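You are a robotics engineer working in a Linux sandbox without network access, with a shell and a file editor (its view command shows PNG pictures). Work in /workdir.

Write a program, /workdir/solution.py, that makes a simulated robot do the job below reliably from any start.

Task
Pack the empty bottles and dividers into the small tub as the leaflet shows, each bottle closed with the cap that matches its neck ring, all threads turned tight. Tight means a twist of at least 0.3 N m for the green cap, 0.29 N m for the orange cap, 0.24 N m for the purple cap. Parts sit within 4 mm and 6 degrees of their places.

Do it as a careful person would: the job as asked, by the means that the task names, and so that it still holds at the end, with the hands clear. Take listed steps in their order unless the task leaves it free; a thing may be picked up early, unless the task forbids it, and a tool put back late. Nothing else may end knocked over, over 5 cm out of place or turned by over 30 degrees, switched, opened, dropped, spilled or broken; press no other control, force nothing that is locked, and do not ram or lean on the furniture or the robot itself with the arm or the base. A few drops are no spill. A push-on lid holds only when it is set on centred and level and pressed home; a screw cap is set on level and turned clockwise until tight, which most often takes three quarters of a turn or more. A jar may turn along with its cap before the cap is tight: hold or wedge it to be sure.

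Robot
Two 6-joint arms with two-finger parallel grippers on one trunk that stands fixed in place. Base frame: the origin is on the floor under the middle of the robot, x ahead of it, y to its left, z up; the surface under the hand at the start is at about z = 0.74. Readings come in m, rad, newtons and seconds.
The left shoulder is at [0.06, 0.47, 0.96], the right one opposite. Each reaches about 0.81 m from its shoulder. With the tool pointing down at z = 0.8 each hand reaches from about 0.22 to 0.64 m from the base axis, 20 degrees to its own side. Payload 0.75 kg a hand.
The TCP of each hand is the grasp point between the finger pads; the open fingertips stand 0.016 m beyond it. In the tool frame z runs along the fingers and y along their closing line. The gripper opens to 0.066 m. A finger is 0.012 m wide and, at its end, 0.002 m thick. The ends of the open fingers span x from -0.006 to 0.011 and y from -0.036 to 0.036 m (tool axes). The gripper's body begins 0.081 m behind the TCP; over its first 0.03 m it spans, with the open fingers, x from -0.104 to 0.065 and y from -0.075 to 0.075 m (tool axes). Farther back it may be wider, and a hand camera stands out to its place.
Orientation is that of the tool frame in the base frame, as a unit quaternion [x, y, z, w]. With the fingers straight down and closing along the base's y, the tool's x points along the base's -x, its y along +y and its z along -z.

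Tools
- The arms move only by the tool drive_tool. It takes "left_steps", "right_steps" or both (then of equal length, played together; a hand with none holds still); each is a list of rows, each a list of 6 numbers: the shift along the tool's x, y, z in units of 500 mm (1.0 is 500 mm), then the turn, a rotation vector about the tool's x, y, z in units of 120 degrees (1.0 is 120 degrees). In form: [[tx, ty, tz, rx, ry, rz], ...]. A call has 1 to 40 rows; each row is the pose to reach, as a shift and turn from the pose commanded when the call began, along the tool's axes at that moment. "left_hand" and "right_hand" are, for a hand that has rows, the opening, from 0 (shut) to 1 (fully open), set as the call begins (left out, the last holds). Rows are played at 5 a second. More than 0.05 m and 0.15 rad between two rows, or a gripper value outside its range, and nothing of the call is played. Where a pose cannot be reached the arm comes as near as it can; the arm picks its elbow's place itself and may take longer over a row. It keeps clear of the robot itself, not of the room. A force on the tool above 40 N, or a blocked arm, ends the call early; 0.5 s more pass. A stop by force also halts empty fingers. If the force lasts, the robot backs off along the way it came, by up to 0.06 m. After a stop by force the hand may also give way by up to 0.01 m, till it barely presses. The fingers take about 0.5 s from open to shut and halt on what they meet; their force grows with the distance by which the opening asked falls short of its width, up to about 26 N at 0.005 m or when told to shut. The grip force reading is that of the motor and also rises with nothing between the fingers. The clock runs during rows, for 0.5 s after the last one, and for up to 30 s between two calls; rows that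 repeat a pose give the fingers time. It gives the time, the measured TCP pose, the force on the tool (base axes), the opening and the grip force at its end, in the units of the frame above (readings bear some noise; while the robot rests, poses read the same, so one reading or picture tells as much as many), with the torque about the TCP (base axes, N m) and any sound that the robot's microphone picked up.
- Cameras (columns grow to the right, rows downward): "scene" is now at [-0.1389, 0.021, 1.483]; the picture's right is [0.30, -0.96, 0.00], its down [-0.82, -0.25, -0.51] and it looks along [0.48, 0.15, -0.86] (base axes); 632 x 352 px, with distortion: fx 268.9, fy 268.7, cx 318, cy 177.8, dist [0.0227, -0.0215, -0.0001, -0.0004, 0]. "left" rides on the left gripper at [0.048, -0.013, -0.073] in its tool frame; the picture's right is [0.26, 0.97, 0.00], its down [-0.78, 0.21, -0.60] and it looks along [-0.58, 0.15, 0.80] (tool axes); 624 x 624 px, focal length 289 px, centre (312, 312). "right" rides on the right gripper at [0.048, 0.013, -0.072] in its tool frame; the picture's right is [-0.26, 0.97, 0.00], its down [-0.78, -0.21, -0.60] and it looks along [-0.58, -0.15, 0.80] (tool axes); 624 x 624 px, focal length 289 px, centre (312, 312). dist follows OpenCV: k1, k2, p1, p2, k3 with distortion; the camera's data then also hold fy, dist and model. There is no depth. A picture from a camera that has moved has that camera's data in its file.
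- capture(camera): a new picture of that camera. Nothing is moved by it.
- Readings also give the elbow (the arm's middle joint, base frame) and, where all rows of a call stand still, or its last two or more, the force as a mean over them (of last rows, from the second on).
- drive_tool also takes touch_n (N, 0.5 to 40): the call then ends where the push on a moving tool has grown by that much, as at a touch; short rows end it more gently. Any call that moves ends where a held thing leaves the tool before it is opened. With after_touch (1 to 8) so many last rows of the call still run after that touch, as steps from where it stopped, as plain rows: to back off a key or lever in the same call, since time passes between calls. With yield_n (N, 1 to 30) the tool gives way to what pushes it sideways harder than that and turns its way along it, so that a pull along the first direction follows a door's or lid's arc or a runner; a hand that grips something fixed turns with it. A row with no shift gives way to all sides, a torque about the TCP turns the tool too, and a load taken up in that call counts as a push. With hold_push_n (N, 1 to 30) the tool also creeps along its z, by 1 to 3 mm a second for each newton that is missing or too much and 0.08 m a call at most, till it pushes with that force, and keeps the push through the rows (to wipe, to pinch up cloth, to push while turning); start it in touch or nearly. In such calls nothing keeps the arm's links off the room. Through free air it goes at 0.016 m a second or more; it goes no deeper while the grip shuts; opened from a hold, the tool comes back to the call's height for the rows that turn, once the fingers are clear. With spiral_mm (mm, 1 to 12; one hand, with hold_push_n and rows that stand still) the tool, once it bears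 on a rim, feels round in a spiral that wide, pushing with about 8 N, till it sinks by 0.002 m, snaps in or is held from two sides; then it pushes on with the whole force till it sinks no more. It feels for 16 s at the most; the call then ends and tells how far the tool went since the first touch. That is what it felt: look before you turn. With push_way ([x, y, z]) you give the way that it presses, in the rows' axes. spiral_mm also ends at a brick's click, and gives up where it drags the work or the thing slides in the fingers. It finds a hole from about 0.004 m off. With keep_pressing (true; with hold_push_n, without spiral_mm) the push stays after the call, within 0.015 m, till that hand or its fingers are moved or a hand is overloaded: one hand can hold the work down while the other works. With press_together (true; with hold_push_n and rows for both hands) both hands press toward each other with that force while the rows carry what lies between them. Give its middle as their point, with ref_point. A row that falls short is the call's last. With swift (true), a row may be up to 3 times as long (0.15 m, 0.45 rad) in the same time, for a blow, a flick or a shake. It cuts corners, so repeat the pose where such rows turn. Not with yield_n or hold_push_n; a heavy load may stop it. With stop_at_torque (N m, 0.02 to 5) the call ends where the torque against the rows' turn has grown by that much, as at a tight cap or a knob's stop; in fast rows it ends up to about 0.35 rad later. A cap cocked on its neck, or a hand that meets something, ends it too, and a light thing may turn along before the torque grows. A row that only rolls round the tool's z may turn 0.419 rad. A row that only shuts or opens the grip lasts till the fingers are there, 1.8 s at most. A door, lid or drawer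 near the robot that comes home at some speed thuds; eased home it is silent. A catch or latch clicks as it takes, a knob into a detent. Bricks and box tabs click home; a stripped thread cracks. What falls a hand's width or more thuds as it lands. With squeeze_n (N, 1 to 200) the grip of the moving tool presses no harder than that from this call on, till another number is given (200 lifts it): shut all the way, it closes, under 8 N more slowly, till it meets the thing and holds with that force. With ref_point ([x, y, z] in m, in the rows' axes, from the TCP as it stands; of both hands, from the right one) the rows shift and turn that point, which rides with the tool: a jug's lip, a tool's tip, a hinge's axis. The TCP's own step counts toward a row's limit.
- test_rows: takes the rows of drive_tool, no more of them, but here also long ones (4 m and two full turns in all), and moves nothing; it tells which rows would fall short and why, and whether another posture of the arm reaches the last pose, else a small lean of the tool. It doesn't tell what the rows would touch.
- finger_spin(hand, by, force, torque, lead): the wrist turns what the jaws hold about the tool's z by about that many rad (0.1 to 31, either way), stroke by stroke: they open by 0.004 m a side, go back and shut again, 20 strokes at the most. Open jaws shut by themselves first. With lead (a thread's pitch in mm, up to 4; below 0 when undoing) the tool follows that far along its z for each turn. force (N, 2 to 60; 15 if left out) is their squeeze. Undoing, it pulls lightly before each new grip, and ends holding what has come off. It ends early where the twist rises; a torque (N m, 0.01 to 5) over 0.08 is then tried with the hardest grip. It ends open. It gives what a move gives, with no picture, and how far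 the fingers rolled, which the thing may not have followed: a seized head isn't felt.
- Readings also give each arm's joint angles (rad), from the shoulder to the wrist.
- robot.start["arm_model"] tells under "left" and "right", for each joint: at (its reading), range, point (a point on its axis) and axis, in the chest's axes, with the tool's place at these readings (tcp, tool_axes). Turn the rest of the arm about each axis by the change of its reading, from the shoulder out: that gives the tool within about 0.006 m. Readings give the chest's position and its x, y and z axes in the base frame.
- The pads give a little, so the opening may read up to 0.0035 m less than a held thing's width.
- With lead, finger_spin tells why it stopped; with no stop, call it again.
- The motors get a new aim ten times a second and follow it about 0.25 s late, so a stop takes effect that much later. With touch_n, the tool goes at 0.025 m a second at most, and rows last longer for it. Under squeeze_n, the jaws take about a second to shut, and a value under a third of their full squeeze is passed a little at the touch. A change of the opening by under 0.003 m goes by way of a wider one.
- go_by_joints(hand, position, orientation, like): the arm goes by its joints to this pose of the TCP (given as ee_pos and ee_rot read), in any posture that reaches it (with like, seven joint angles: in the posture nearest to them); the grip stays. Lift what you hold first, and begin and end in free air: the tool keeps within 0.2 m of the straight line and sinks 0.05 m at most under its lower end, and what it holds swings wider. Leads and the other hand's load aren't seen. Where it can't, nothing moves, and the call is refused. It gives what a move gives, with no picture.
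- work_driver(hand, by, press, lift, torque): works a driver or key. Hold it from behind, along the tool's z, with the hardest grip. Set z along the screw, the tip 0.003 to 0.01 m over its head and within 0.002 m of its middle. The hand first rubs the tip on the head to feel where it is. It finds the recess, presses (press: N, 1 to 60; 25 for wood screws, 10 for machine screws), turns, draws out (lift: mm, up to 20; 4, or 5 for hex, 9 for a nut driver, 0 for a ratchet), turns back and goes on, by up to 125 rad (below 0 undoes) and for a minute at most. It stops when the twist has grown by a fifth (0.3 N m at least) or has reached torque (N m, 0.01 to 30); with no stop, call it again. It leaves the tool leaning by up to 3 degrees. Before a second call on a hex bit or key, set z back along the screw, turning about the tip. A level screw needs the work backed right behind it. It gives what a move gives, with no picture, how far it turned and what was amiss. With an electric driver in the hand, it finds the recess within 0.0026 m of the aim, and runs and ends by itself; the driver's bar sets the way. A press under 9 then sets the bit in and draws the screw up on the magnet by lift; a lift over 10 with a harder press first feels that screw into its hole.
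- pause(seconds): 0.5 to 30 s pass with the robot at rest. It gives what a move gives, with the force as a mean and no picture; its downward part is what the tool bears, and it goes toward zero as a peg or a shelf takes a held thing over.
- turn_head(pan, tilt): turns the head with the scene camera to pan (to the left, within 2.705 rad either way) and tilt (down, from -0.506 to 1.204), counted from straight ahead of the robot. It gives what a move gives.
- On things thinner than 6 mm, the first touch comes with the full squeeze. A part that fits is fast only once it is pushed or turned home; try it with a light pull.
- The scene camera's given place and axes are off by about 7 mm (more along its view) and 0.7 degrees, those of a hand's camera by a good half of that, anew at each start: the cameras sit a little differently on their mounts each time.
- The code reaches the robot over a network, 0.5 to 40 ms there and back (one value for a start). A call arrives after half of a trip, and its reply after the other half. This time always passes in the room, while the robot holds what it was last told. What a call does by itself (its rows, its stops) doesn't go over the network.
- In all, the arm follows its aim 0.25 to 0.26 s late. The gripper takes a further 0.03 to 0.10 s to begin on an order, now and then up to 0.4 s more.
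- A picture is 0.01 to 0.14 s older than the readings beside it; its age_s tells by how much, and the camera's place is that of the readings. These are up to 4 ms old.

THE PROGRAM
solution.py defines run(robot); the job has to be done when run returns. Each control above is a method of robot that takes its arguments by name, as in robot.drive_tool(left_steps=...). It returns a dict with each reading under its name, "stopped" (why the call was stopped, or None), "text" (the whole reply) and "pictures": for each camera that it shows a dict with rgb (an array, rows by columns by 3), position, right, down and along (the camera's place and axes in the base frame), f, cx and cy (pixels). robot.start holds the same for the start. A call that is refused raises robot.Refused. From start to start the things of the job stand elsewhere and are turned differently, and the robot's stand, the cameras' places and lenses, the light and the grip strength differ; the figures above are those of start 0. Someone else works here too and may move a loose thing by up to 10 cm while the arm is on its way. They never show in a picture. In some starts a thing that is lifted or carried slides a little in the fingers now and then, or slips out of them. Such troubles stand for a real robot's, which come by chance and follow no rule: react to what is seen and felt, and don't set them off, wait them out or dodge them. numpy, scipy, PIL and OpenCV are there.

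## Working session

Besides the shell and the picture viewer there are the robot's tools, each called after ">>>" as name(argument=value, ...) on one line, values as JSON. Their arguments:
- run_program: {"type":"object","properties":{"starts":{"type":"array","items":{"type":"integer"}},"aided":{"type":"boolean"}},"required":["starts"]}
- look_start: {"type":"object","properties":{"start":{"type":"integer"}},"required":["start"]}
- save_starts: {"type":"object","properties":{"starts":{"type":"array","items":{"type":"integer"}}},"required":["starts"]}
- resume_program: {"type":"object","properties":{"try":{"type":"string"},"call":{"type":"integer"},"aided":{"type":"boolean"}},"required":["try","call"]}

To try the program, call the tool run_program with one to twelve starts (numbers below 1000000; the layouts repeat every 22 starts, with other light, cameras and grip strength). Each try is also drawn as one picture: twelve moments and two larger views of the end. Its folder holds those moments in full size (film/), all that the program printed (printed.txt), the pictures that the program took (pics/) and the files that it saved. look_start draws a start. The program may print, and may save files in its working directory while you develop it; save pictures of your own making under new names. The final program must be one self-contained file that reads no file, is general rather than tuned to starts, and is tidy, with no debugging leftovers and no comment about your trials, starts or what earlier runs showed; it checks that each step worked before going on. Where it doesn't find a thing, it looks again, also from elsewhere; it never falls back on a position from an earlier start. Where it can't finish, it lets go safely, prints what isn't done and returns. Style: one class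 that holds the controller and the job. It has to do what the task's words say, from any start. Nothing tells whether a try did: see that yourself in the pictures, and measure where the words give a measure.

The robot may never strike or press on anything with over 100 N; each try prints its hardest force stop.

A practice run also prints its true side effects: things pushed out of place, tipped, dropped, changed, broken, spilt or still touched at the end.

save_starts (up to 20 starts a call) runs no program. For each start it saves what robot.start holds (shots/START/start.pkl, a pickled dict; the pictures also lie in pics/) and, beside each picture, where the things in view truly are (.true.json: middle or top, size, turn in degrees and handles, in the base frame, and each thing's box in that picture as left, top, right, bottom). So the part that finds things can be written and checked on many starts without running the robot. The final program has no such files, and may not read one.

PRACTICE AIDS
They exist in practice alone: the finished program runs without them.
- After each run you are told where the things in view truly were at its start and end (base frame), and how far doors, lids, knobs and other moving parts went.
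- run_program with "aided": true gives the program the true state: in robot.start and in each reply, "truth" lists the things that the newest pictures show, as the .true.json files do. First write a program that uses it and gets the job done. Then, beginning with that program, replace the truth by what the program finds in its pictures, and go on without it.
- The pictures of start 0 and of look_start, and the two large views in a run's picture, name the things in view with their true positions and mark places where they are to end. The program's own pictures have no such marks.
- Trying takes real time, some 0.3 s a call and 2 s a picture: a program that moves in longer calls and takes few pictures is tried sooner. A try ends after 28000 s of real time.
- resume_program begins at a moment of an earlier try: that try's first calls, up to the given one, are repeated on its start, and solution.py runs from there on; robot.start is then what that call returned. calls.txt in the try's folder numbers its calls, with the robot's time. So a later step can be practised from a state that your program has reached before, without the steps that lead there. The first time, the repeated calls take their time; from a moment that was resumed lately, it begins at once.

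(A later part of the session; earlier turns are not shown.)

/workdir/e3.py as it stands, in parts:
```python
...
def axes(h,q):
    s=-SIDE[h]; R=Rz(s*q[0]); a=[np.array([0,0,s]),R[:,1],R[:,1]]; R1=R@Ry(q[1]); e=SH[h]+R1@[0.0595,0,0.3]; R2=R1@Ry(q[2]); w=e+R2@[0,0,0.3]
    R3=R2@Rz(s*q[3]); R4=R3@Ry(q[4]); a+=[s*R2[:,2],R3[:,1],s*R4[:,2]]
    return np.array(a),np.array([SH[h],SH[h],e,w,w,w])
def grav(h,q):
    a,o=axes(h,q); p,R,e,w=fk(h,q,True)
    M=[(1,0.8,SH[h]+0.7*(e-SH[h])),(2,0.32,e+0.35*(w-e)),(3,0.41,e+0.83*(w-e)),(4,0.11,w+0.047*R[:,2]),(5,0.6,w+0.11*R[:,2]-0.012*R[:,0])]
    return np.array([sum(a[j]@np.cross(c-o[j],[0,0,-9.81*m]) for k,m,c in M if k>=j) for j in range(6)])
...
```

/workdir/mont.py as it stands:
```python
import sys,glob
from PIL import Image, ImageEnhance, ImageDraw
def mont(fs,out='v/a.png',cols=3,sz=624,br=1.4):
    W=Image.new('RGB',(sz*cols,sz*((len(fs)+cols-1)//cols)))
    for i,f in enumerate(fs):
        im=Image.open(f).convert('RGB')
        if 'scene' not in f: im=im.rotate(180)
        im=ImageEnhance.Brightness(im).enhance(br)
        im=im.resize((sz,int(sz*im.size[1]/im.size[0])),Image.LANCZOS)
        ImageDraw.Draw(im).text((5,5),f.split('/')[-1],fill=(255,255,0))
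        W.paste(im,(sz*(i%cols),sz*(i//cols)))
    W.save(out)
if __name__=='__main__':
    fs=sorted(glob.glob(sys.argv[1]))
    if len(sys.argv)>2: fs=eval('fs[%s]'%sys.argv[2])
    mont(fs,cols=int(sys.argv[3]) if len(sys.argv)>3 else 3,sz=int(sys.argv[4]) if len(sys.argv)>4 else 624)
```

```bash
cd /workdir; tail -4 runs/009_start0/out.txt | cut -c1-420; cat > e4.py <<'E'
from base import *
from e3 import axes,grav
L=pickle.load(open('runs/009_start0/fr.pkl','rb'))
for i,(h,qc,qm,F,T,t,(p,R)) in enumerate(L):
    if i%27>=12 and i%27<22 or i>=54 and i%27<15: continue
    a,o=axes(h,qm); tau=np.einsum('ij,ij->i',a,np.cross(p-o,F)+T)
    print(round(t,1),'dcmd',((qc-L[i-1][1])*1000).round(0).astype(int),'err',((qm-qc)*1000).round(0).astype(int),'tau',tau.round(2))
    if i%27==26: print('g',grav(h,qm))
E
python3 e4.py
```

```text
t=226.0 right p=[ 0.3648 -0.458   0.9238] dp=[-5.2  1.6 -1.3] dr=[ 1.3  0.1 -0.1] F=[-11.0, -0.8, -0.9] T=[0.06, 0.33, -0.03] w=0.066 gf=0.1 
t=227.6 right p=[ 0.365  -0.4596  0.9236] dp=[-0.8  2.7 -0.7] dr=[ 1.4 -0.5 -0.1] F=[0.1, 0.8, 0.0] T=[0.09, -0.23, -0.05] w=0.066 gf=0.0 
t=229.5 right p=[ 0.3636 -0.4612  0.9239] dp=[-2.7  2.5 -1.6] dr=[1.4 0.  0.2] F=[-5.0, 0.9, -3.0] T=[0.1, -0.3, -0.03] w=0.066 gf=0.1 
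t=240.1 right p=[ 0.5372 -0.2684  0.974 ] dp=[-12.8 -68.4 -26. ] dr=[  0.9  16.  -11. ] F=[-10.1, -3.6, 1.9] T=[-0.16, 0.36, 0.03] w=0.066 gf=0.0  right hand out of reach, approached as far as the arm can: row 11 (row 11: the arm can't take that pose from this posture; short by 0.017 m and 0.087 rad)
3.5 dcmd [   20   269  -684 -3016  1083  3121] err [ 0 -7  4 -8 10  9] tau [-0.    1.48  4.4  -0.15  3.08 -0.  ]
4.7 dcmd [ 10  -3   1 -14   8   1] err [-1 -5  2  1  2  3] tau [-0.61  0.17  1.8  -0.16  1.51  0.03]
6.2 dcmd [-2  3 -2  0 -4 -1] err [ 0 -6  3  2  6  0] tau [0.59 0.32 2.93 0.32 2.33 0.04]
8.5 dcmd [-33 -55  49 -39  10  44] err [  0  39 -15   2   1  -6] tau [ 0.14 -0.07 -5.    0.09 -4.17 -0.01]
9.7 dcmd [ 14   7   1  -7 -10  14] err [ -7  30 -13   7   9  -8] tau [-0.24 -0.75 -4.94 -0.01 -3.27  0.  ]
10.8 dcmd [ 0 -4  1  3  1  4] err [ -4  34 -10   0   8 -10] tau [ 0.35 -0.31 -4.92  0.2  -3.6   0.03]
12.5 dcmd [-27  18 -26 -14  22 -29] err [ 3 15  1  0  4  3] tau [0.03 2.53 3.68 0.22 1.42 0.04]
14.5 dcmd [ 3 -7 10  0  0  8] err [ 1 23 -9  0  4 -5] tau [ 0.24 -0.77 -3.06  0.13 -1.9   0.02]
15.6 dcmd [-4  3  2  3 -3  3] err [ 0 18 -6 -3  3 -3] tau [ 0.32  1.27  1.61  0.12  0.4  -0.03]
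16.9 dcmd [ 13 -32  20  61  22 -41] err [ -4  37 -13  -6   1   1] tau [ 0.24 -0.29 -4.89  0.08 -3.95  0.  ]
18.5 dcmd [ -7 -15   4   7  10  -7] err [  3  37 -11  -9  -3   7] tau [ 0.46  0.56 -3.97  0.11 -3.67 -0.05]
20.4 dcmd [-3  1  3  5 -3  0] err [ 2 32 -7 -5  1  3] tau [ 0.26  0.67 -2.3   0.04 -2.24  0.  ]
36.7 dcmd [14  8  9  8  3 13] err [ 3 12 -5 -5  9  1] tau [-0.14  1.74  2.72 -0.16  1.05 -0.04]
38.7 dcmd [ 2  0 -4  0 -3 -4] err [ 2 12 -3 -5  8  5] tau [ 0.08  0.79  2.07  0.01  1.27 -0.01]
41.2 dcmd [0 0 0 0 0 0] err [ 2 12 -3 -5  8  5] tau [-0.35  0.17  0.5  -0.13  0.43  0.03]
43.7 dcmd [0 0 0 0 0 0] err [ 2 12 -5 -5  6  5] tau [ 0.22  0.97  1.46  0.07  0.73 -0.  ]
46.3 dcmd [0 0 0 0 0 0] err [ 2 12 -5 -5  6  5] tau [-0.07  0.71  0.95 -0.07  0.44  0.01]
g [ 0.      6.9718  3.4619  0.0125  0.0918 -0.0007]
49.9 dcmd [-398 -498  843   29 -293 -719] err [  3 -12  11   1   6   1] tau [0.35 0.98 3.78 0.11 2.05 0.  ]
51.1 dcmd [ 14  -3  -6  10 -11   7] err [-4 -9 12  5  5 -6] tau [-0.08  0.89  3.26 -0.19  1.94  0.  ]
52.6 dcmd [-3 -1 -3  3 -1  5] err [ 2 -7 11  2  2  4] tau [0.04 1.03 3.38 0.07 1.99 0.03]
54.9 dcmd [ -1  -3  27 -51   2  52] err [ 0 -4 -4  6  0 -5] tau [ 0.19 -1.17 -2.65  0.14 -0.89 -0.01]
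56.1 dcmd [-9 15  8 -4  4 -4] err [  3 -15  -6   9   2  -4] tau [ 0.22 -1.11 -0.98  0.13 -0.36 -0.01]
57.2 dcmd [-1  0 -5  0  5 -2] err [  4 -13  -1  10   0  -4] tau [-0.02 -0.59 -0.07 -0.02 -0.1   0.03]
59.0 dcmd [ 20 -35 -28  52 -39 -45] err [-2 22  6  1  8  3] tau [-0.03  2.61  1.96 -0.16  0.04 -0.03]
60.9 dcmd [15 -7 10  3  9  4] err [-1 17 -5 -3 -1  2] tau [-0.42 -0.21 -3.73 -0.27 -2.21 -0.04]
62.0 dcmd [-1  3 -5 -1 -1  0] err [ 1 14  1 -2  1  2] tau [ 0.13  0.55 -1.76  0.   -1.52 -0.04]
63.4 dcmd [-63 -13  22 -44  54  20] err [ 3 22 -9  4 -5 -6] tau [ 0.17 -0.28 -4.4   0.21 -3.04  0.03]
64.9 dcmd [11  7  3 -6  8 -7] err [-5 15 -5  6 -3  0] tau [-0.07  0.2  -2.69  0.02 -2.22  0.03]
66.8 dcmd [-4  5  0  3  0  1] err [ 1  9 -4  4 -1 -1] tau [ 0.28 -0.22 -3.25  0.09 -2.35  0.01]
83.2 dcmd [ 13   4 -11 -12  -1 -12] err [-1 16  3 10 -2  1] tau [-0.46  0.96 -0.8  -0.15 -0.93  0.05]
85.1 dcmd [ 1  1 -5  3  3  4] err [-2 15  7  7 -5 -3] tau [-0.44  1.8   0.97 -0.14 -0.54  0.04]
87.6 dcmd [0 0 0 0 0 0] err [-2 13  5  7 -5 -3] tau [ 0.02  1.06  0.04  0.13 -0.69  0.07]
90.1 dcmd [0 0 0 0 0 0] err [-2 13  4  5 -5 -3] tau [-0.    1.24  0.27  0.11 -0.59  0.04]
92.7 dcmd [0 0 0 0 0 0] err [-2 13  4  5 -5 -3] tau [ 0.06  1.11 -0.22  0.16 -0.8   0.07]
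g [ 0.      3.6941  3.0963 -0.0523  0.0729  0.0001]
130.6 dcmd [ 5 -2 -3  6 -6  0] err [    0    28     0 -3130  -559  3127] tau [-0.33  3.53  0.32 -0.03  0.26 -0.06]
132.5 dcmd [-2 -1  0 -3 -2 -1] err [    2    27     0 -3131  -553  3132] tau [ 0.9   4.21  1.   -0.11  0.51 -0.01]
135.1 dcmd [0 0 0 0 0 0] err [    2    25     0 -3132  -553  3132] tau [0.09 3.84 1.2  0.01 0.59 0.03]
137.6 dcmd [0 0 0 0 0 0] err [    2    25     0 -3132  -553  3132] tau [ 0.24  3.39  0.57 -0.02  0.36  0.01]
140.1 dcmd [0 0 0 0 0 0] err [    2    23     0 -3132  -551  3132] tau [ 0.46  3.25  0.82 -0.04  0.44  0.02]
g [ 0.      5.8599  3.4197 -0.0135  0.6751 -0.0012]
```

```bash
cd /workdir
cat > b2.py <<'E'
import numpy as np, pickle, time
import cv2
from scipy.spatial.transform import Rotation as Rot
np.set_printoptions(precision=4,suppress=True,linewidth=200)
DOWN=np.array([[-1,0,0],[0,1,0],[0,0,-1.]])
def Rz(a): c,s=np.cos(a),np.sin(a); return np.array([[c,-s,0],[s,c,0],[0,0,1.]])
def Ry(a): c,s=np.cos(a),np.sin(a); return np.array([[c,0,s],[0,1.,0],[-s,0,c]])
def Rx(a): c,s=np.cos(a),np.sin(a); return np.array([[1.,0,0],[0,c,-s],[0,s,c]])
rad=np.radians; norm=np.linalg.norm; Z=np.array([0,0,1.])
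SIDE={'left':1,'right':-1}
SH={h:np.array([0.06,0.47*s,0.96]) for h,s in SIDE.items()}
LO=np.array([-3.054,-1.815,0.035,-3.054,-1.8326,-3.054]); HI=np.array([3.054,1.2217,3.1067,3.054,2.199,3.054])
UP=np.hypot(0.0595,0.3); UA=np.arctan2(0.0595,0.3)
def fk(h,q,full=False):
    s=-SIDE[h]
    R1=Rz(s*q[0])@Ry(q[1]); e=SH[h]+R1@[0.0595,0,0.3]
    R2=R1@Ry(q[2]); w=e+R2@[0,0,0.3]
    R=R2@Rz(s*q[3])@Ry(q[4])@Rz(s*q[5]); p=w+R@[0,0,0.1998]
    return (p,R,e,w) if full else (p,R)
def ik(h,p,R):
    s=-SIDE[h]; w=np.array(p)-R[:,2]*0.1998-SH[h]
    r=np.hypot(w[0],w[1]); d=np.hypot(r,w[2])
    c=(d*d-UP**2-0.09)/(2*UP*0.3)
    if abs(c)>1: return []
    b=np.arccos(c); q1=np.arctan2(w[1],w[0])
    q2=np.arctan2(r,w[2])-np.arctan2(0.3*np.sin(b),UP+0.3*np.cos(b))-UA; q3=b+UA
    M=(Rz(q1)@Ry(q2+q3)).T@R
    out=[]
    for sg in(1,-1):
        q5=sg*np.arccos(np.clip(M[2,2],-1,1))
        q4=np.arctan2(sg*M[1,2],sg*M[0,2]); q6=np.arctan2(sg*M[2,1],-sg*M[2,0])
        q=np.array([s*q1,q2,q3,s*q4,q5,s*q6])
        if np.all(q>=LO) and np.all(q<=HI): out.append(q)
    return out
def ori(yaw=0,pitch=0,roll=0):
    return Rz(rad(yaw))@Ry(-rad(pitch))@DOWN@Rz(rad(roll))
def rv(R): return Rot.from_matrix(R).as_rotvec()
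def rm(v): return Rot.from_rotvec(v).as_matrix()
def radial(h,p): return np.degrees(np.arctan2(p[1]-SH[h][1],p[0]-SH[h][0]))
def say(*a):
    with open('out.txt','a') as f: print(*a,file=f)
BAND=np.array([4,18,9,8,6,8])*1e-3
class Bot:
    def __init__(s,robot,off):
        s.robot=robot; s.r=robot.start; s.log=[]; s.n=0; s.calls=[]
        s.off={h:rad(off[h]) for h in SIDE}
        s.qc={h:s.qm(h) for h in SIDE}; s.mid={h:np.zeros(6) for h in SIDE}; s.aim={h:s.q(h) for h in SIDE}
    def qm(s,h): return np.delete(np.array(s.r[h+'_joint angles']),2)
    def q(s,h): return s.qm(h)+s.off[h]
    def pose(s,h):
        p,R=fk(h,s.q(h)); return p+np.array(s.r[h+'_ee_pos'])-fk(h,s.qm(h))[0],R
    def solve(s,h,p,R,like=None):
        like=s.aim[h] if like is None else like
        return min(ik(h,p,R),key=lambda q:np.abs(q-like).sum())
    def things(s,name): return [t for t in s.r['truth'] if name in t['name']]
    def near(s,name,p): return min(s.things(name),key=lambda t:norm(np.array(t['centre'])-p))
    def show(s,h,tag=''):
        p,R=s.pose(h); pc,Rc=fk(h,s.aim[h]); s.n+=1
        extra=[l for l in s.r['text'].split('\n') if not l.startswith(('left_','right_','chest','head','clock')) and 'joints allow' not in l]
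        s.calls.append(dict(h=h,qc=dict(s.qc),aim=dict(s.aim),r={k:v for k,v in s.r.items() if k not in('pictures','arm_model')}))
        say(f"#{s.n} t={s.r['clock']} {h[0]} {tag} p={p} dp={((p-pc)*1000).round(1)} dr={np.degrees(rv(R@Rc.T)).round(1)} F={s.r[h+'_force']} T={s.r[h+'_ft_torque']} w={s.r[h+'_gripper_width']} gf={s.r[h+'_grip_force']}",s.r['stopped'] or '',*extra)
    def learn(s,h,way):
        err=s.qm(h)-s.qc[h]
        s.mid[h]=np.where(way!=0,err+way*BAND,s.mid[h])
    def jump(s,h,p,R,like=None):
        q=s.solve(h,p,R,like); q0=s.qm(h); way=np.sign(q-s.q(h))
        qc=q-s.off[h]+way*BAND*0.5; pc,Rc=fk(h,qc)
        s.r=s.robot.go_by_joints(hand=h,position=list(pc),orientation=list(Rot.from_matrix(Rc).as_quat()),like=list(np.insert(qc,2,0)))
        s.qc[h]=qc; s.aim[h]=q; s.mid[h]=s.qm(h)-qc; d=s.qm(h)-q0; s.learn(h,np.sign(d)*(abs(d)>0.004)); s.show(h,'jump')
    def follow(s,h,Q,hold=1,grip=None,free=True,tag='',**k):
        q0=s.qm(h); prev=s.q(h); qc=s.qc[h].copy(); way=np.zeros(6); C=[]
        for i,q in enumerate(Q):
            d=q-prev; go=np.abs(d)>0.0012; way=np.where(go,np.sign(d),way)
            if i==0 and len(Q)>1: C.append(np.where(go,prev-s.off[h]-s.mid[h]+way*BAND,qc))
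            qc=np.where(go,q-s.off[h]-s.mid[h]+way*BAND,qc); prev=np.where(go,q,prev); C.append(qc)
        C+=[C[-1]]*hold
        s.raw(h,C,grip,**k); s.aim[h]=Q[-1]
        if s.r['stopped'] or 'hold_push_n' in k or 'out of reach' in s.r['text']: s.qc[h]=s.qm(h)-s.mid[h]
        elif free:
            d=s.qm(h)-q0; s.learn(h,way*((abs(d)>0.002)&((len(Q)>1)|(d*way>0))))
            s.mid[h]=np.where((way!=0)&(abs(d)<=0.002),np.clip(s.mid[h],s.qm(h)-s.qc[h]-BAND,s.qm(h)-s.qc[h]+BAND),s.mid[h])
        s.show(h,tag)
    def raw(s,h,C,grip=None,**k):
        while C:
            part,C=C[:40],C[40:]; p0,R0=fk(h,s.qc[h])
            a={h+'_steps':[list(R0.T@(p-p0)/0.5)+list(rv(R0.T@R)/rad(120)) for p,R in [fk(h,q) for q in part]]}
            if grip is not None: a[h+'_hand']=grip
            s.r=s.robot.drive_tool(**a,**k); s.qc[h]=part[-1]
            if s.r['stopped'] or 'out of reach' in s.r['text']: break
    def move(s,h,p,R=None,step=0.02,ang=0.1,**k):
        p0,R0=s.pose(h); R=fk(h,s.aim[h])[1] if R is None else R; p=np.array(p,float); v=rv(R0.T@R)
        n=int(max(norm(p-p0)/step,norm(v)/ang))+1; Q=[s.q(h)]
        for i in range(n): Q.append(s.solve(h,p0+(p-p0)*(i+1)/n,R0@rm(v*(i+1)/n),Q[-1]))
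        s.follow(h,Q[1:],**k)
    def settle(s,h,tol=0.0008,n=5):
        for i in range(n):
            p,R=s.pose(h); pc,Rc=fk(h,s.aim[h])
            if norm(p-pc)<tol and norm(rv(R.T@Rc))<tol*10: return
            s.follow(h,[s.aim[h]],tag='settle')
    def go(s,h,p,R=None,**k): s.move(h,p,R,**k); s.settle(h)
    def grip(s,h,g,n=3,**k): s.raw(h,[s.qc[h]]*n,g,**k); s.show(h,'grip')
    def cap(s,c,tag=''):
        r=s.robot.capture(camera=c); pic=r['pictures'][c]; s.n+=1
        s.log.append(dict(cam=c,tag=tag,pic=pic,r={k:v for k,v in s.r.items() if k not in('pictures','text','arm_model')},truth=r.get('truth')))
        s.r['truth']=r.get('truth')
        return pic
    def save(s): pickle.dump(s.log,open('log.pkl','wb')); pickle.dump(s.calls,open('calls.pkl','wb'))
OFF0={'left':[0.1,-0.9,1.1,0.4,-1.4,-0.5],'right':[0.4,-0.1,0,-1,-0.1,3.4]}
def run(robot):
    b=Bot(robot,OFF0)
    try: main(robot,b)
    finally: b.save()
E
cp b2.py solution.py; cat >> solution.py <<'E'
def main(robot,b):
    h='left'
    b.jump('right',[0.36,-0.1,1.0],ori(55,45))
    b.jump(h,[0.38,0.15,1.03],ori(-40,0,-90)); b.cap('right','hand')
    b.jump(h,[0.38,0.15,1.03],ori(-40,0,0)); b.cap('right','hand')
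    b.jump(h,[0.38,0.15,1.03],ori(-40,0,100)); b.cap('right','hand')
    b.jump('right',[0.40,-0.02,0.99],ori(50,35))
    b.cap('scene')
    c=np.array([0.53,0.51,0.767]); g=c+[-0.084,0,0]
    R=ori(0,35)
    b.jump(h,g+[0,0,0.12],R); b.settle(h); b.go(h,g+[0,0,0.05],R,grip=0.7); b.go(h,g,R); b.cap(h)
    b.grip(h,0,5); b.cap(h); say(b.near('peach',c))
    b.go(h,g+[0,0,0.2],R); b.cap(h); say(b.near('peach',c))
    P=np.array([0.503,0.165,0.743+0.178]); y=radial(h,P)
    R2=ori(y+12,55,180)
    say(ik(h,P,R2))
    b.jump(h,P+[-0.05,0.1,0.13],R2,like=np.array([0,0,1.5,0,0.5,0])); b.settle(h); b.cap(h); b.cap('scene'); say(b.near('peach',P))
    b.go(h,P+[0,0,0.11]); b.cap(h);b.cap('right'); say(b.near('peach',P))
    b.go(h,P+[0,0,0.01]); b.cap(h); say(b.near('peach',P))
    b.move(h,P+[0,0,-0.002],free=False); b.grip(h,0.7,4); say(b.near('peach',P))
    b.move(h,P-R2[:,2]*0.08); b.cap(h); say(b.near('peach',P))
    b.jump(h,[0.303,0.454,0.95],ori(0,0),like=np.array([0,0,1.5,0,1.5,0])); b.cap('scene'); say(b.near('peach',P))
E
```

```text
(no output)
```

>>> run_program(starts=[0], aided=true)

```text
start 0: the program ran to its end; ended at 65 s after 62 calls; force stops 0; side effects: none; picture: runs/010_start0/film.png
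truly, at the start (base frame, m): small tub middle [0.526, 0.101, 0.785], turned 82.0 degrees; long divider middle [0.393, 0.102, 0.796], turned -103.0 degrees; short divider middle [0.323, 0.117, 0.796], turned -103.0 degrees; short divider middle [0.358, 0.11, 0.796], turned -103.0 degrees; small lime bottle middle [0.494, 0.287, 0.767], turned 95.0 degrees; small lime bottle middle [0.571, -0.322, 0.767], turned 89.0 degrees; small peach bottle middle [0.483, -0.188, 0.767], turned -92.0 degrees; small peach bottle middle [0.53, 0.51, 0.767], turned -90.0 degrees; small cherry bottle middle [0.533, 0.383, 0.767], turned 90.0 degrees; small cherry bottle middle [0.522, -0.071, 0.767], turned 90.0 degrees; green cap middle [0.326, -0.209, 0.747], turned -88.0 degrees; green cap middle [0.363, 0.238, 0.747], turned -87.0 degrees; orange cap middle [0.303, 0.454, 0.747], turned -90.0 degrees; orange cap middle [0.306, -0.049, 0.747], turned -93.0 degrees; purple cap middle [0.358, -0.283, 0.747], turned -91.0 degrees; purple cap middle [0.329, 0.388, 0.747], turned -91.0 degrees
truly, at the end (base frame, m): small tub middle [0.526, 0.101, 0.785], turned 82.0 degrees; long divider middle [0.393, 0.102, 0.796], turned -103.0 degrees; short divider middle [0.323, 0.117, 0.796], turned -103.0 degrees; short divider middle [0.358, 0.11, 0.796], turned -103.0 degrees; small lime bottle middle [0.494, 0.287, 0.767], turned 95.0 degrees; small lime bottle middle [0.571, -0.322, 0.767], turned 89.0 degrees; small peach bottle middle [0.483, -0.188, 0.767], turned -92.0 degrees; small peach bottle middle [0.507, 0.159, 0.838], turned -7.0 degrees; small cherry bottle middle [0.533, 0.383, 0.767], turned 90.0 degrees; small cherry bottle middle [0.522, -0.071, 0.767], turned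 90.0 degrees; green cap middle [0.326, -0.209, 0.747], turned -88.0 degrees; green cap middle [0.363, 0.238, 0.747], turned -87.0 degrees; orange cap middle [0.303, 0.454, 0.747], turned -90.0 degrees; orange cap middle [0.306, -0.049, 0.747], turned -93.0 degrees; purple cap middle [0.358, -0.283, 0.747], turned -91.0 degrees; purple cap middle [0.329, 0.388, 0.747], turned -91.0 degrees
```

```bash
cd /workdir; sed -E "s/ F=.* w=/ w=/; s/'size'[^]]*\],//" runs/010_start0/out.txt | cut -c1-170; python3 mont.py 'runs/010_start0/pics/*.png' 3: 4 468
```

```text
#1 t=2.2 r jump p=[ 0.3594 -0.0992  0.9864] dp=[ -0.6   0.8 -13.6] dr=[-1.3  1.4 -0. ] w=0.066 gf=0.0 
#2 t=4.0 l jump p=[0.3799 0.1513 1.0221] dp=[-0.1  1.3 -7.9] dr=[ 1.   0.8 -0. ] w=0.066 gf=0.0 
#4 t=6.0 l jump p=[0.3796 0.1493 1.0219] dp=[-0.4 -0.7 -8.1] dr=[ 0.7  0.9 -0. ] w=0.066 gf=0.1 
#6 t=8.0 l jump p=[0.3811 0.1502 1.0222] dp=[ 1.1  0.2 -7.8] dr=[0.8 0.6 0.1] w=0.066 gf=0.0 
#8 t=9.4 r jump p=[ 0.3991 -0.0231  0.9776] dp=[ -0.9  -3.1 -12.4] dr=[-1.3  0.9  0.3] w=0.066 gf=0.1 
#10 t=11.7 l jump p=[0.4432 0.5082 0.8767] dp=[ -2.8  -1.8 -10.3] dr=[-0.4  1.9 -0.3] w=0.066 gf=0.0 
#11 t=12.6 l settle p=[0.4456 0.5107 0.8864] dp=[-0.4  0.7 -0.6] dr=[0.3 0.1 0.1] w=0.066 gf=0.1 
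#12 t=13.6 l settle p=[0.4469 0.51   0.8886] dp=[ 0.9 -0.   1.6] dr=[-0.1 -0.4 -0.4] w=0.066 gf=0.0 
#13 t=14.7 l settle p=[0.4474 0.5112 0.8885] dp=[1.4 1.2 1.5] dr=[ 0.4 -0.3  0.2] w=0.066 gf=0.1 
#14 t=15.7 l settle p=[0.4431 0.5073 0.8847] dp=[-2.9 -2.7 -2.3] dr=[-0.1  0.7 -0.5] w=0.066 gf=0.0 
#15 t=16.6 l settle p=[0.4472 0.5127 0.8889] dp=[1.2 2.7 1.9] dr=[-0.1 -0.1  0.1] w=0.066 gf=0.0 
#16 t=18.6 l  p=[0.4468 0.5061 0.8153] dp=[ 0.8 -3.9 -1.7] dr=[ 0.1  0.5 -0.3] w=0.046 gf=0.1 
#17 t=19.5 l settle p=[0.4442 0.511  0.8172] dp=[-1.8  1.   0.2] dr=[0.2 0.1 0.3] w=0.046 gf=0.0 
#18 t=20.4 l settle p=[0.4467 0.509  0.8171] dp=[ 0.7 -1.   0.1] dr=[ 0.1 -0.1 -0.3] w=0.046 gf=0.0 
#19 t=21.4 l settle p=[0.4477 0.5101 0.8172] dp=[1.7 0.1 0.2] dr=[ 0.1 -0.   0.1] w=0.046 gf=0.0 
#20 t=22.3 l settle p=[0.4473 0.5091 0.8168] dp=[ 1.3 -0.9 -0.2] dr=[-0.3 -0.2  0.2] w=0.046 gf=0.0 
#21 t=23.2 l settle p=[0.4456 0.5093 0.8162] dp=[-0.4 -0.7 -0.8] dr=[ 0.4  0.  -0.9] w=0.046 gf=0.1 
#22 t=24.8 l  p=[0.4495 0.5103 0.7695] dp=[3.5 0.3 2.5] dr=[-0.4 -0.3  1. ] w=0.046 gf=0.0 
#23 t=25.7 l settle p=[0.4435 0.5103 0.7672] dp=[-2.5  0.3  0.2] dr=[ 0.2 -0.1 -0.4] w=0.046 gf=0.1 
#24 t=26.6 l settle p=[0.447  0.5097 0.7668] dp=[ 1.  -0.3 -0.2] dr=[-0.8  0.2  1. ] w=0.046 gf=0.0 
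#25 t=27.6 l settle p=[0.4465 0.5094 0.7672] dp=[ 0.5 -0.6  0.2] dr=[ 0.6 -0.1 -0.9] w=0.046 gf=0.1 
#26 t=28.5 l settle p=[0.4468 0.5106 0.768 ] dp=[0.8 0.6 1. ] dr=[-0.5 -0.7  0.4] w=0.046 gf=0.0 
#27 t=29.5 l settle p=[0.4476 0.5085 0.7679] dp=[ 1.6 -1.5  0.9] dr=[ 0.1 -0.3 -0.6] w=0.046 gf=0.2 
#29 t=31.2 l grip p=[0.4486 0.5084 0.7685] dp=[ 2.6 -1.6  1.5] dr=[ 0.2 -0.4 -0.6] w=0.0209 gf=25.4 
{'name': 'small peach bottle', 'centre': [0.531, 0.51, 0.769],  'yaw': -93.0, 'tilt': 89, 'foot_top_z': [0.733, 0.804]}
#31 t=34.4 l  p=[0.442  0.512  0.9668] dp=[-4.   2.  -0.2] dr=[-0.3  0.4  0.2] w=0.0209 gf=26.3 
#32 t=35.4 l settle p=[0.4459 0.509  0.9653] dp=[-0.1 -1.  -1.7] dr=[ 0.1  0.1 -0.1] w=0.0209 gf=25.8 
#33 t=36.3 l settle p=[0.4463 0.5093 0.968 ] dp=[ 0.3 -0.7  1. ] dr=[-0.3 -0.1 -0.2] w=0.0209 gf=25.6 
#34 t=37.3 l settle p=[0.4452 0.509  0.9661] dp=[-0.8 -1.  -0.9] dr=[0.4 0.1 0.2] w=0.0209 gf=25.7 
#35 t=38.2 l settle p=[0.446  0.5097 0.9664] dp=[ 0.  -0.3 -0.6] dr=[-0.3  0.1 -0.2] w=0.0209 gf=25.8 
{'name': 'small peach bottle', 'centre': [0.527, 0.512, 0.968],  'yaw': -96.0, 'tilt': 88, 'foot_top_z': [0.93, 1.005]}
[array([ 0.6928,  0.3114,  1.9528, -1.811 ,  0.2513, -1.148 ]), array([ 0.6928,  0.3114,  1.9528,  1.3306, -0.2513,  1.9936])]
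#37 t=41.6 l jump p=[0.4551 0.2623 1.0424] dp=[ 2.1 -2.7 -8.6] dr=[ 1.   0.8 -0.2] w=0.0212 gf=26.1 
#38 t=42.6 l settle p=[0.4496 0.2681 1.0439] dp=[-3.4  3.1 -7.1] dr=[-0.1  1.1  0.5] w=0.0211 gf=26.0 
#39 t=43.5 l settle p=[0.4536 0.262  1.0513] dp=[ 0.6 -3.   0.3] dr=[ 0.5 -0.3 -0.4] w=0.0211 gf=25.5 
#40 t=44.5 l settle p=[0.4523 0.2672 1.0489] dp=[-0.7  2.2 -2.1] dr=[-0.6  0.3  0.6] w=0.0212 gf=25.7 
#41 t=45.4 l settle p=[0.4526 0.2656 1.0505] dp=[-0.4  0.6 -0.5] dr=[ 0.5  0.2 -0.1] w=0.0212 gf=25.7 
#42 t=46.6 l settle p=[0.4525 0.2643 1.0498] dp=[-0.5 -0.7 -1.2] dr=[-0.7  0.3  0.2] w=0.0215 gf=26.0 
{'name': 'small peach bottle', 'centre': [0.454, 0.262, 0.971],  'yaw': -6.0, 'tilt': 2, 'foot_top_z': [0.875, 1.066]}
#45 t=48.9 l  p=[0.5031 0.1677 1.0285] dp=[ 0.1  2.7 -2.5] dr=[0.  0.8 0.4] w=0.0211 gf=26.3 
#46 t=49.8 l settle p=[0.5039 0.1649 1.0311] dp=[ 0.9 -0.1  0.1] dr=[-0.2 -0.1 -0.2] w=0.0215 gf=26.6 
#47 t=50.7 l settle p=[0.5034 0.1652 1.0307] dp=[ 0.4  0.2 -0.3] dr=[ 0.4 -0.2 -0.1] w=0.0211 gf=26.3 
{'name': 'small peach bottle', 'centre': [0.505, 0.165, 0.951],  'yaw': -7.0, 'tilt': 2, 'foot_top_z': [0.856, 1.046]}
#50 t=52.8 l  p=[0.5011 0.1615 0.9312] dp=[-1.9 -3.5  0.2] dr=[-0.5  0.2 -0.6] w=0.0213 gf=25.7 
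#51 t=53.7 l settle p=[0.5052 0.1698 0.9281] dp=[ 2.2  4.8 -2.9] dr=[0.5 0.2 0.8] w=0.0215 gf=25.8 
#52 t=54.6 l settle p=[0.5029 0.163  0.9305] dp=[-0.1 -2.  -0.5] dr=[-0.3 -0.2 -0.4] w=0.0211 gf=25.7 
#53 t=55.6 l settle p=[0.5026 0.168  0.9305] dp=[-0.4  3.  -0.5] dr=[0.5 0.5 0.1] w=0.0211 gf=25.8 
#54 t=56.5 l settle p=[0.5025 0.163  0.9341] dp=[-0.5 -2.   3.1] dr=[-0.5 -0.5  0. ] w=0.0213 gf=25.9 
#55 t=57.5 l settle p=[0.5037 0.1654 0.9304] dp=[ 0.7  0.4 -0.6] dr=[-0.   0.2 -0.1] w=0.0215 gf=25.9 
{'name': 'small peach bottle', 'centre': [0.505, 0.164, 0.85],  'yaw': -7.0, 'tilt': 2, 'foot_top_z': [0.755, 0.945]}
#57 t=58.4 l  p=[0.5019 0.1625 0.9192] dp=[-1.1 -2.5  0.2] dr=[-0.2 -0.3 -0.2] w=0.0216 gf=25.8 
#58 t=60.6 l grip p=[0.5018 0.1624 0.9192] dp=[-1.2 -2.6  0.2] dr=[-0.2 -0.3 -0.2] w=0.0465 gf=0.0 
{'name': 'small peach bottle', 'centre': [0.507, 0.159, 0.838],  'yaw': -7.0, 'tilt': 0, 'foot_top_z': [0.744, 0.932]}
#59 t=62.5 l  p=[0.4408 0.1901 0.9659] dp=[-1.7 -0.1 -0.9] dr=[ 0.  -0.4 -0. ] w=0.0465 gf=0.1 
{'name': 'small peach bottle', 'centre': [0.507, 0.159, 0.838],  'yaw': -7.0, 'tilt': 0, 'foot_top_z': [0.744, 0.932]}
#61 t=65.0 l jump p=[0.3024 0.4541 0.9452] dp=[-0.6  0.1 -4.8] dr=[ 0.1  1.  -0.1] w=0.0465 gf=0.1 
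{'name': 'small peach bottle', 'centre': [0.507, 0.159, 0.838],  'yaw': -7.0, 'tilt': 0, 'foot_top_z': [0.744, 0.932]}
```

View /workdir/v/a.png

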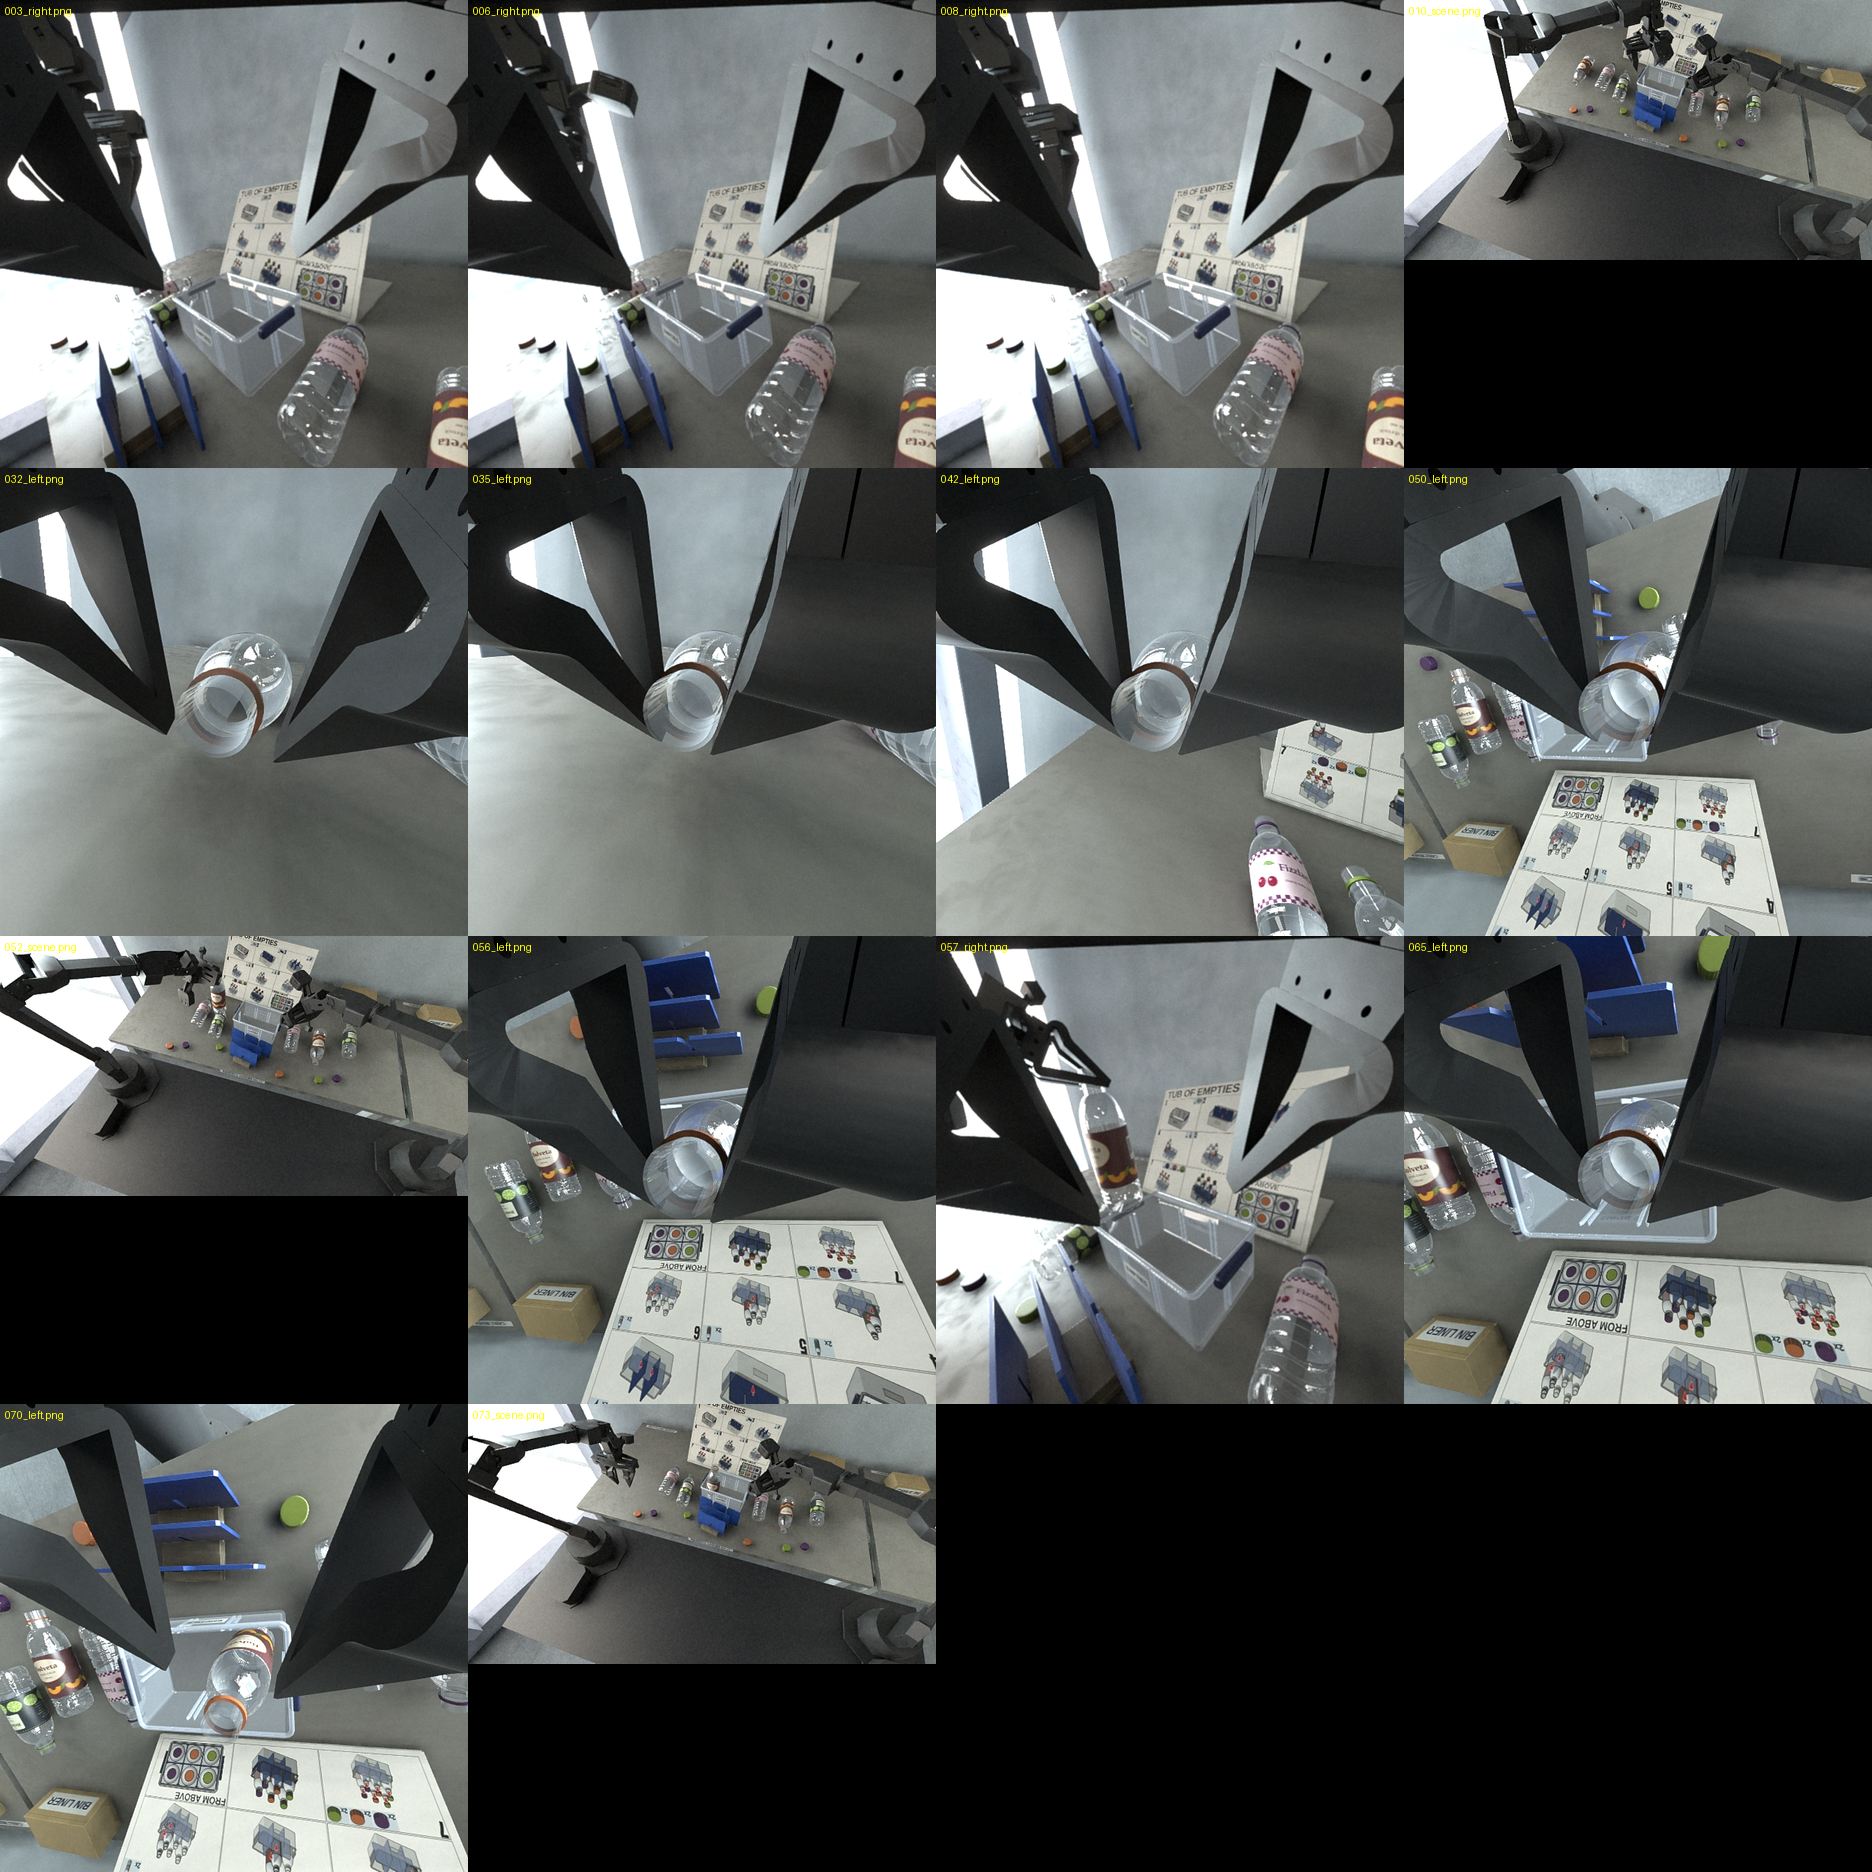

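```bash
cd /workdir; cp b2.py solution.py; cat >> solution.py <<'E'
def main(robot,b):
    h='left'
    def tr():
        c=b.near('orange cap',b.pose(h)[0]); t=b.near('peach',P)
        say('   cap',c['centre'],c['yaw'],c['tilt'],'bottle',t['centre'],t['yaw'],t['tilt'],'q6',b.qm(h)[5],'mean',b.r.get(h+'_mean force'))
    P=np.array([0.507,0.159,0.932]); c=np.array([0.303,0.454,0.759])
    b.jump(h,c+[0,0,0.1],ori(0,0)); b.go(h,c+[0,0,0.03]); b.go(h,c); b.cap(h); b.grip(h,0,4); b.cap(h); tr()
    b.move(h,c+[0,0,0.2]); y=radial(h,P)
    b.jump(h,P+[0,0,0.05],ori(y,0,-150)); b.go(h,P+[0,0,0.035]); b.cap(h); b.cap('right'); tr()
    e=np.array(b.near('orange cap',P)['centre'])-b.pose(h)[0]; say(e); e[2]=0
    b.go(h,P-e+[0,0,0.022]); b.cap(h); tr()
    for k in range(10):
        b.move(h,P-e+[0,0,0.020-0.002*k],free=False); tr()
    b.cap(h)
    for k in range(24):
        q=b.qc[h].copy(); b.raw(h,[q-[0,0,0,0,0,0.2*i] for i in(0.5,1,1)],hold_push_n=8 if k<18 else 25); b.show(h); tr()
    b.cap(h); b.cap('right')
E
```

```text
(no output)
```

>>> resume_program(try="runs/010_start0", call=62, aided=true)

```text
start 0: the program ran to its end; ended at 134 s after 70 calls; force stops 1, the hardest at 40 N; side effects: empty peach1/cap is still touched; picture: runs/011_start0/film.png
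truly, at the start (base frame, m): small tub middle [0.526, 0.101, 0.785], turned 82.0 degrees; long divider middle [0.393, 0.102, 0.796], turned -103.0 degrees; short divider middle [0.323, 0.117, 0.796], turned -103.0 degrees; short divider middle [0.358, 0.11, 0.796], turned -103.0 degrees; small lime bottle middle [0.494, 0.287, 0.767], turned 95.0 degrees; small lime bottle middle [0.571, -0.322, 0.767], turned 89.0 degrees; small peach bottle middle [0.483, -0.188, 0.767], turned -92.0 degrees; small peach bottle middle [0.53, 0.51, 0.767], turned -90.0 degrees; small cherry bottle middle [0.533, 0.383, 0.767], turned 90.0 degrees; small cherry bottle middle [0.522, -0.071, 0.767], turned 90.0 degrees; green cap middle [0.326, -0.209, 0.747], turned -88.0 degrees; green cap middle [0.363, 0.238, 0.747], turned -87.0 degrees; orange cap middle [0.303, 0.454, 0.747], turned -90.0 degrees; orange cap middle [0.306, -0.049, 0.747], turned -93.0 degrees; purple cap middle [0.358, -0.283, 0.747], turned -91.0 degrees; purple cap middle [0.329, 0.388, 0.747], turned -91.0 degrees
truly, at the end (base frame, m): small tub middle [0.526, 0.101, 0.785], turned 82.0 degrees; long divider middle [0.393, 0.102, 0.796], turned -103.0 degrees; short divider middle [0.323, 0.117, 0.796], turned -103.0 degrees; short divider middle [0.358, 0.11, 0.796], turned -103.0 degrees; small lime bottle middle [0.494, 0.287, 0.767], turned 95.0 degrees; small lime bottle middle [0.571, -0.322, 0.767], turned 89.0 degrees; small peach bottle middle [0.483, -0.188, 0.767], turned -92.0 degrees; small peach bottle middle [0.511, 0.154, 0.838], turned -22.0 degrees; small cherry bottle middle [0.533, 0.383, 0.767], turned 90.0 degrees; small cherry bottle middle [0.522, -0.071, 0.767], turned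 90.0 degrees; green cap middle [0.326, -0.209, 0.747], turned -88.0 degrees; green cap middle [0.363, 0.238, 0.747], turned -87.0 degrees; orange cap middle [0.512, 0.154, 0.93], turned 111.0 degrees; orange cap middle [0.306, -0.049, 0.747], turned -93.0 degrees; purple cap middle [0.358, -0.283, 0.747], turned -91.0 degrees; purple cap middle [0.329, 0.388, 0.747], turned -91.0 degrees
```

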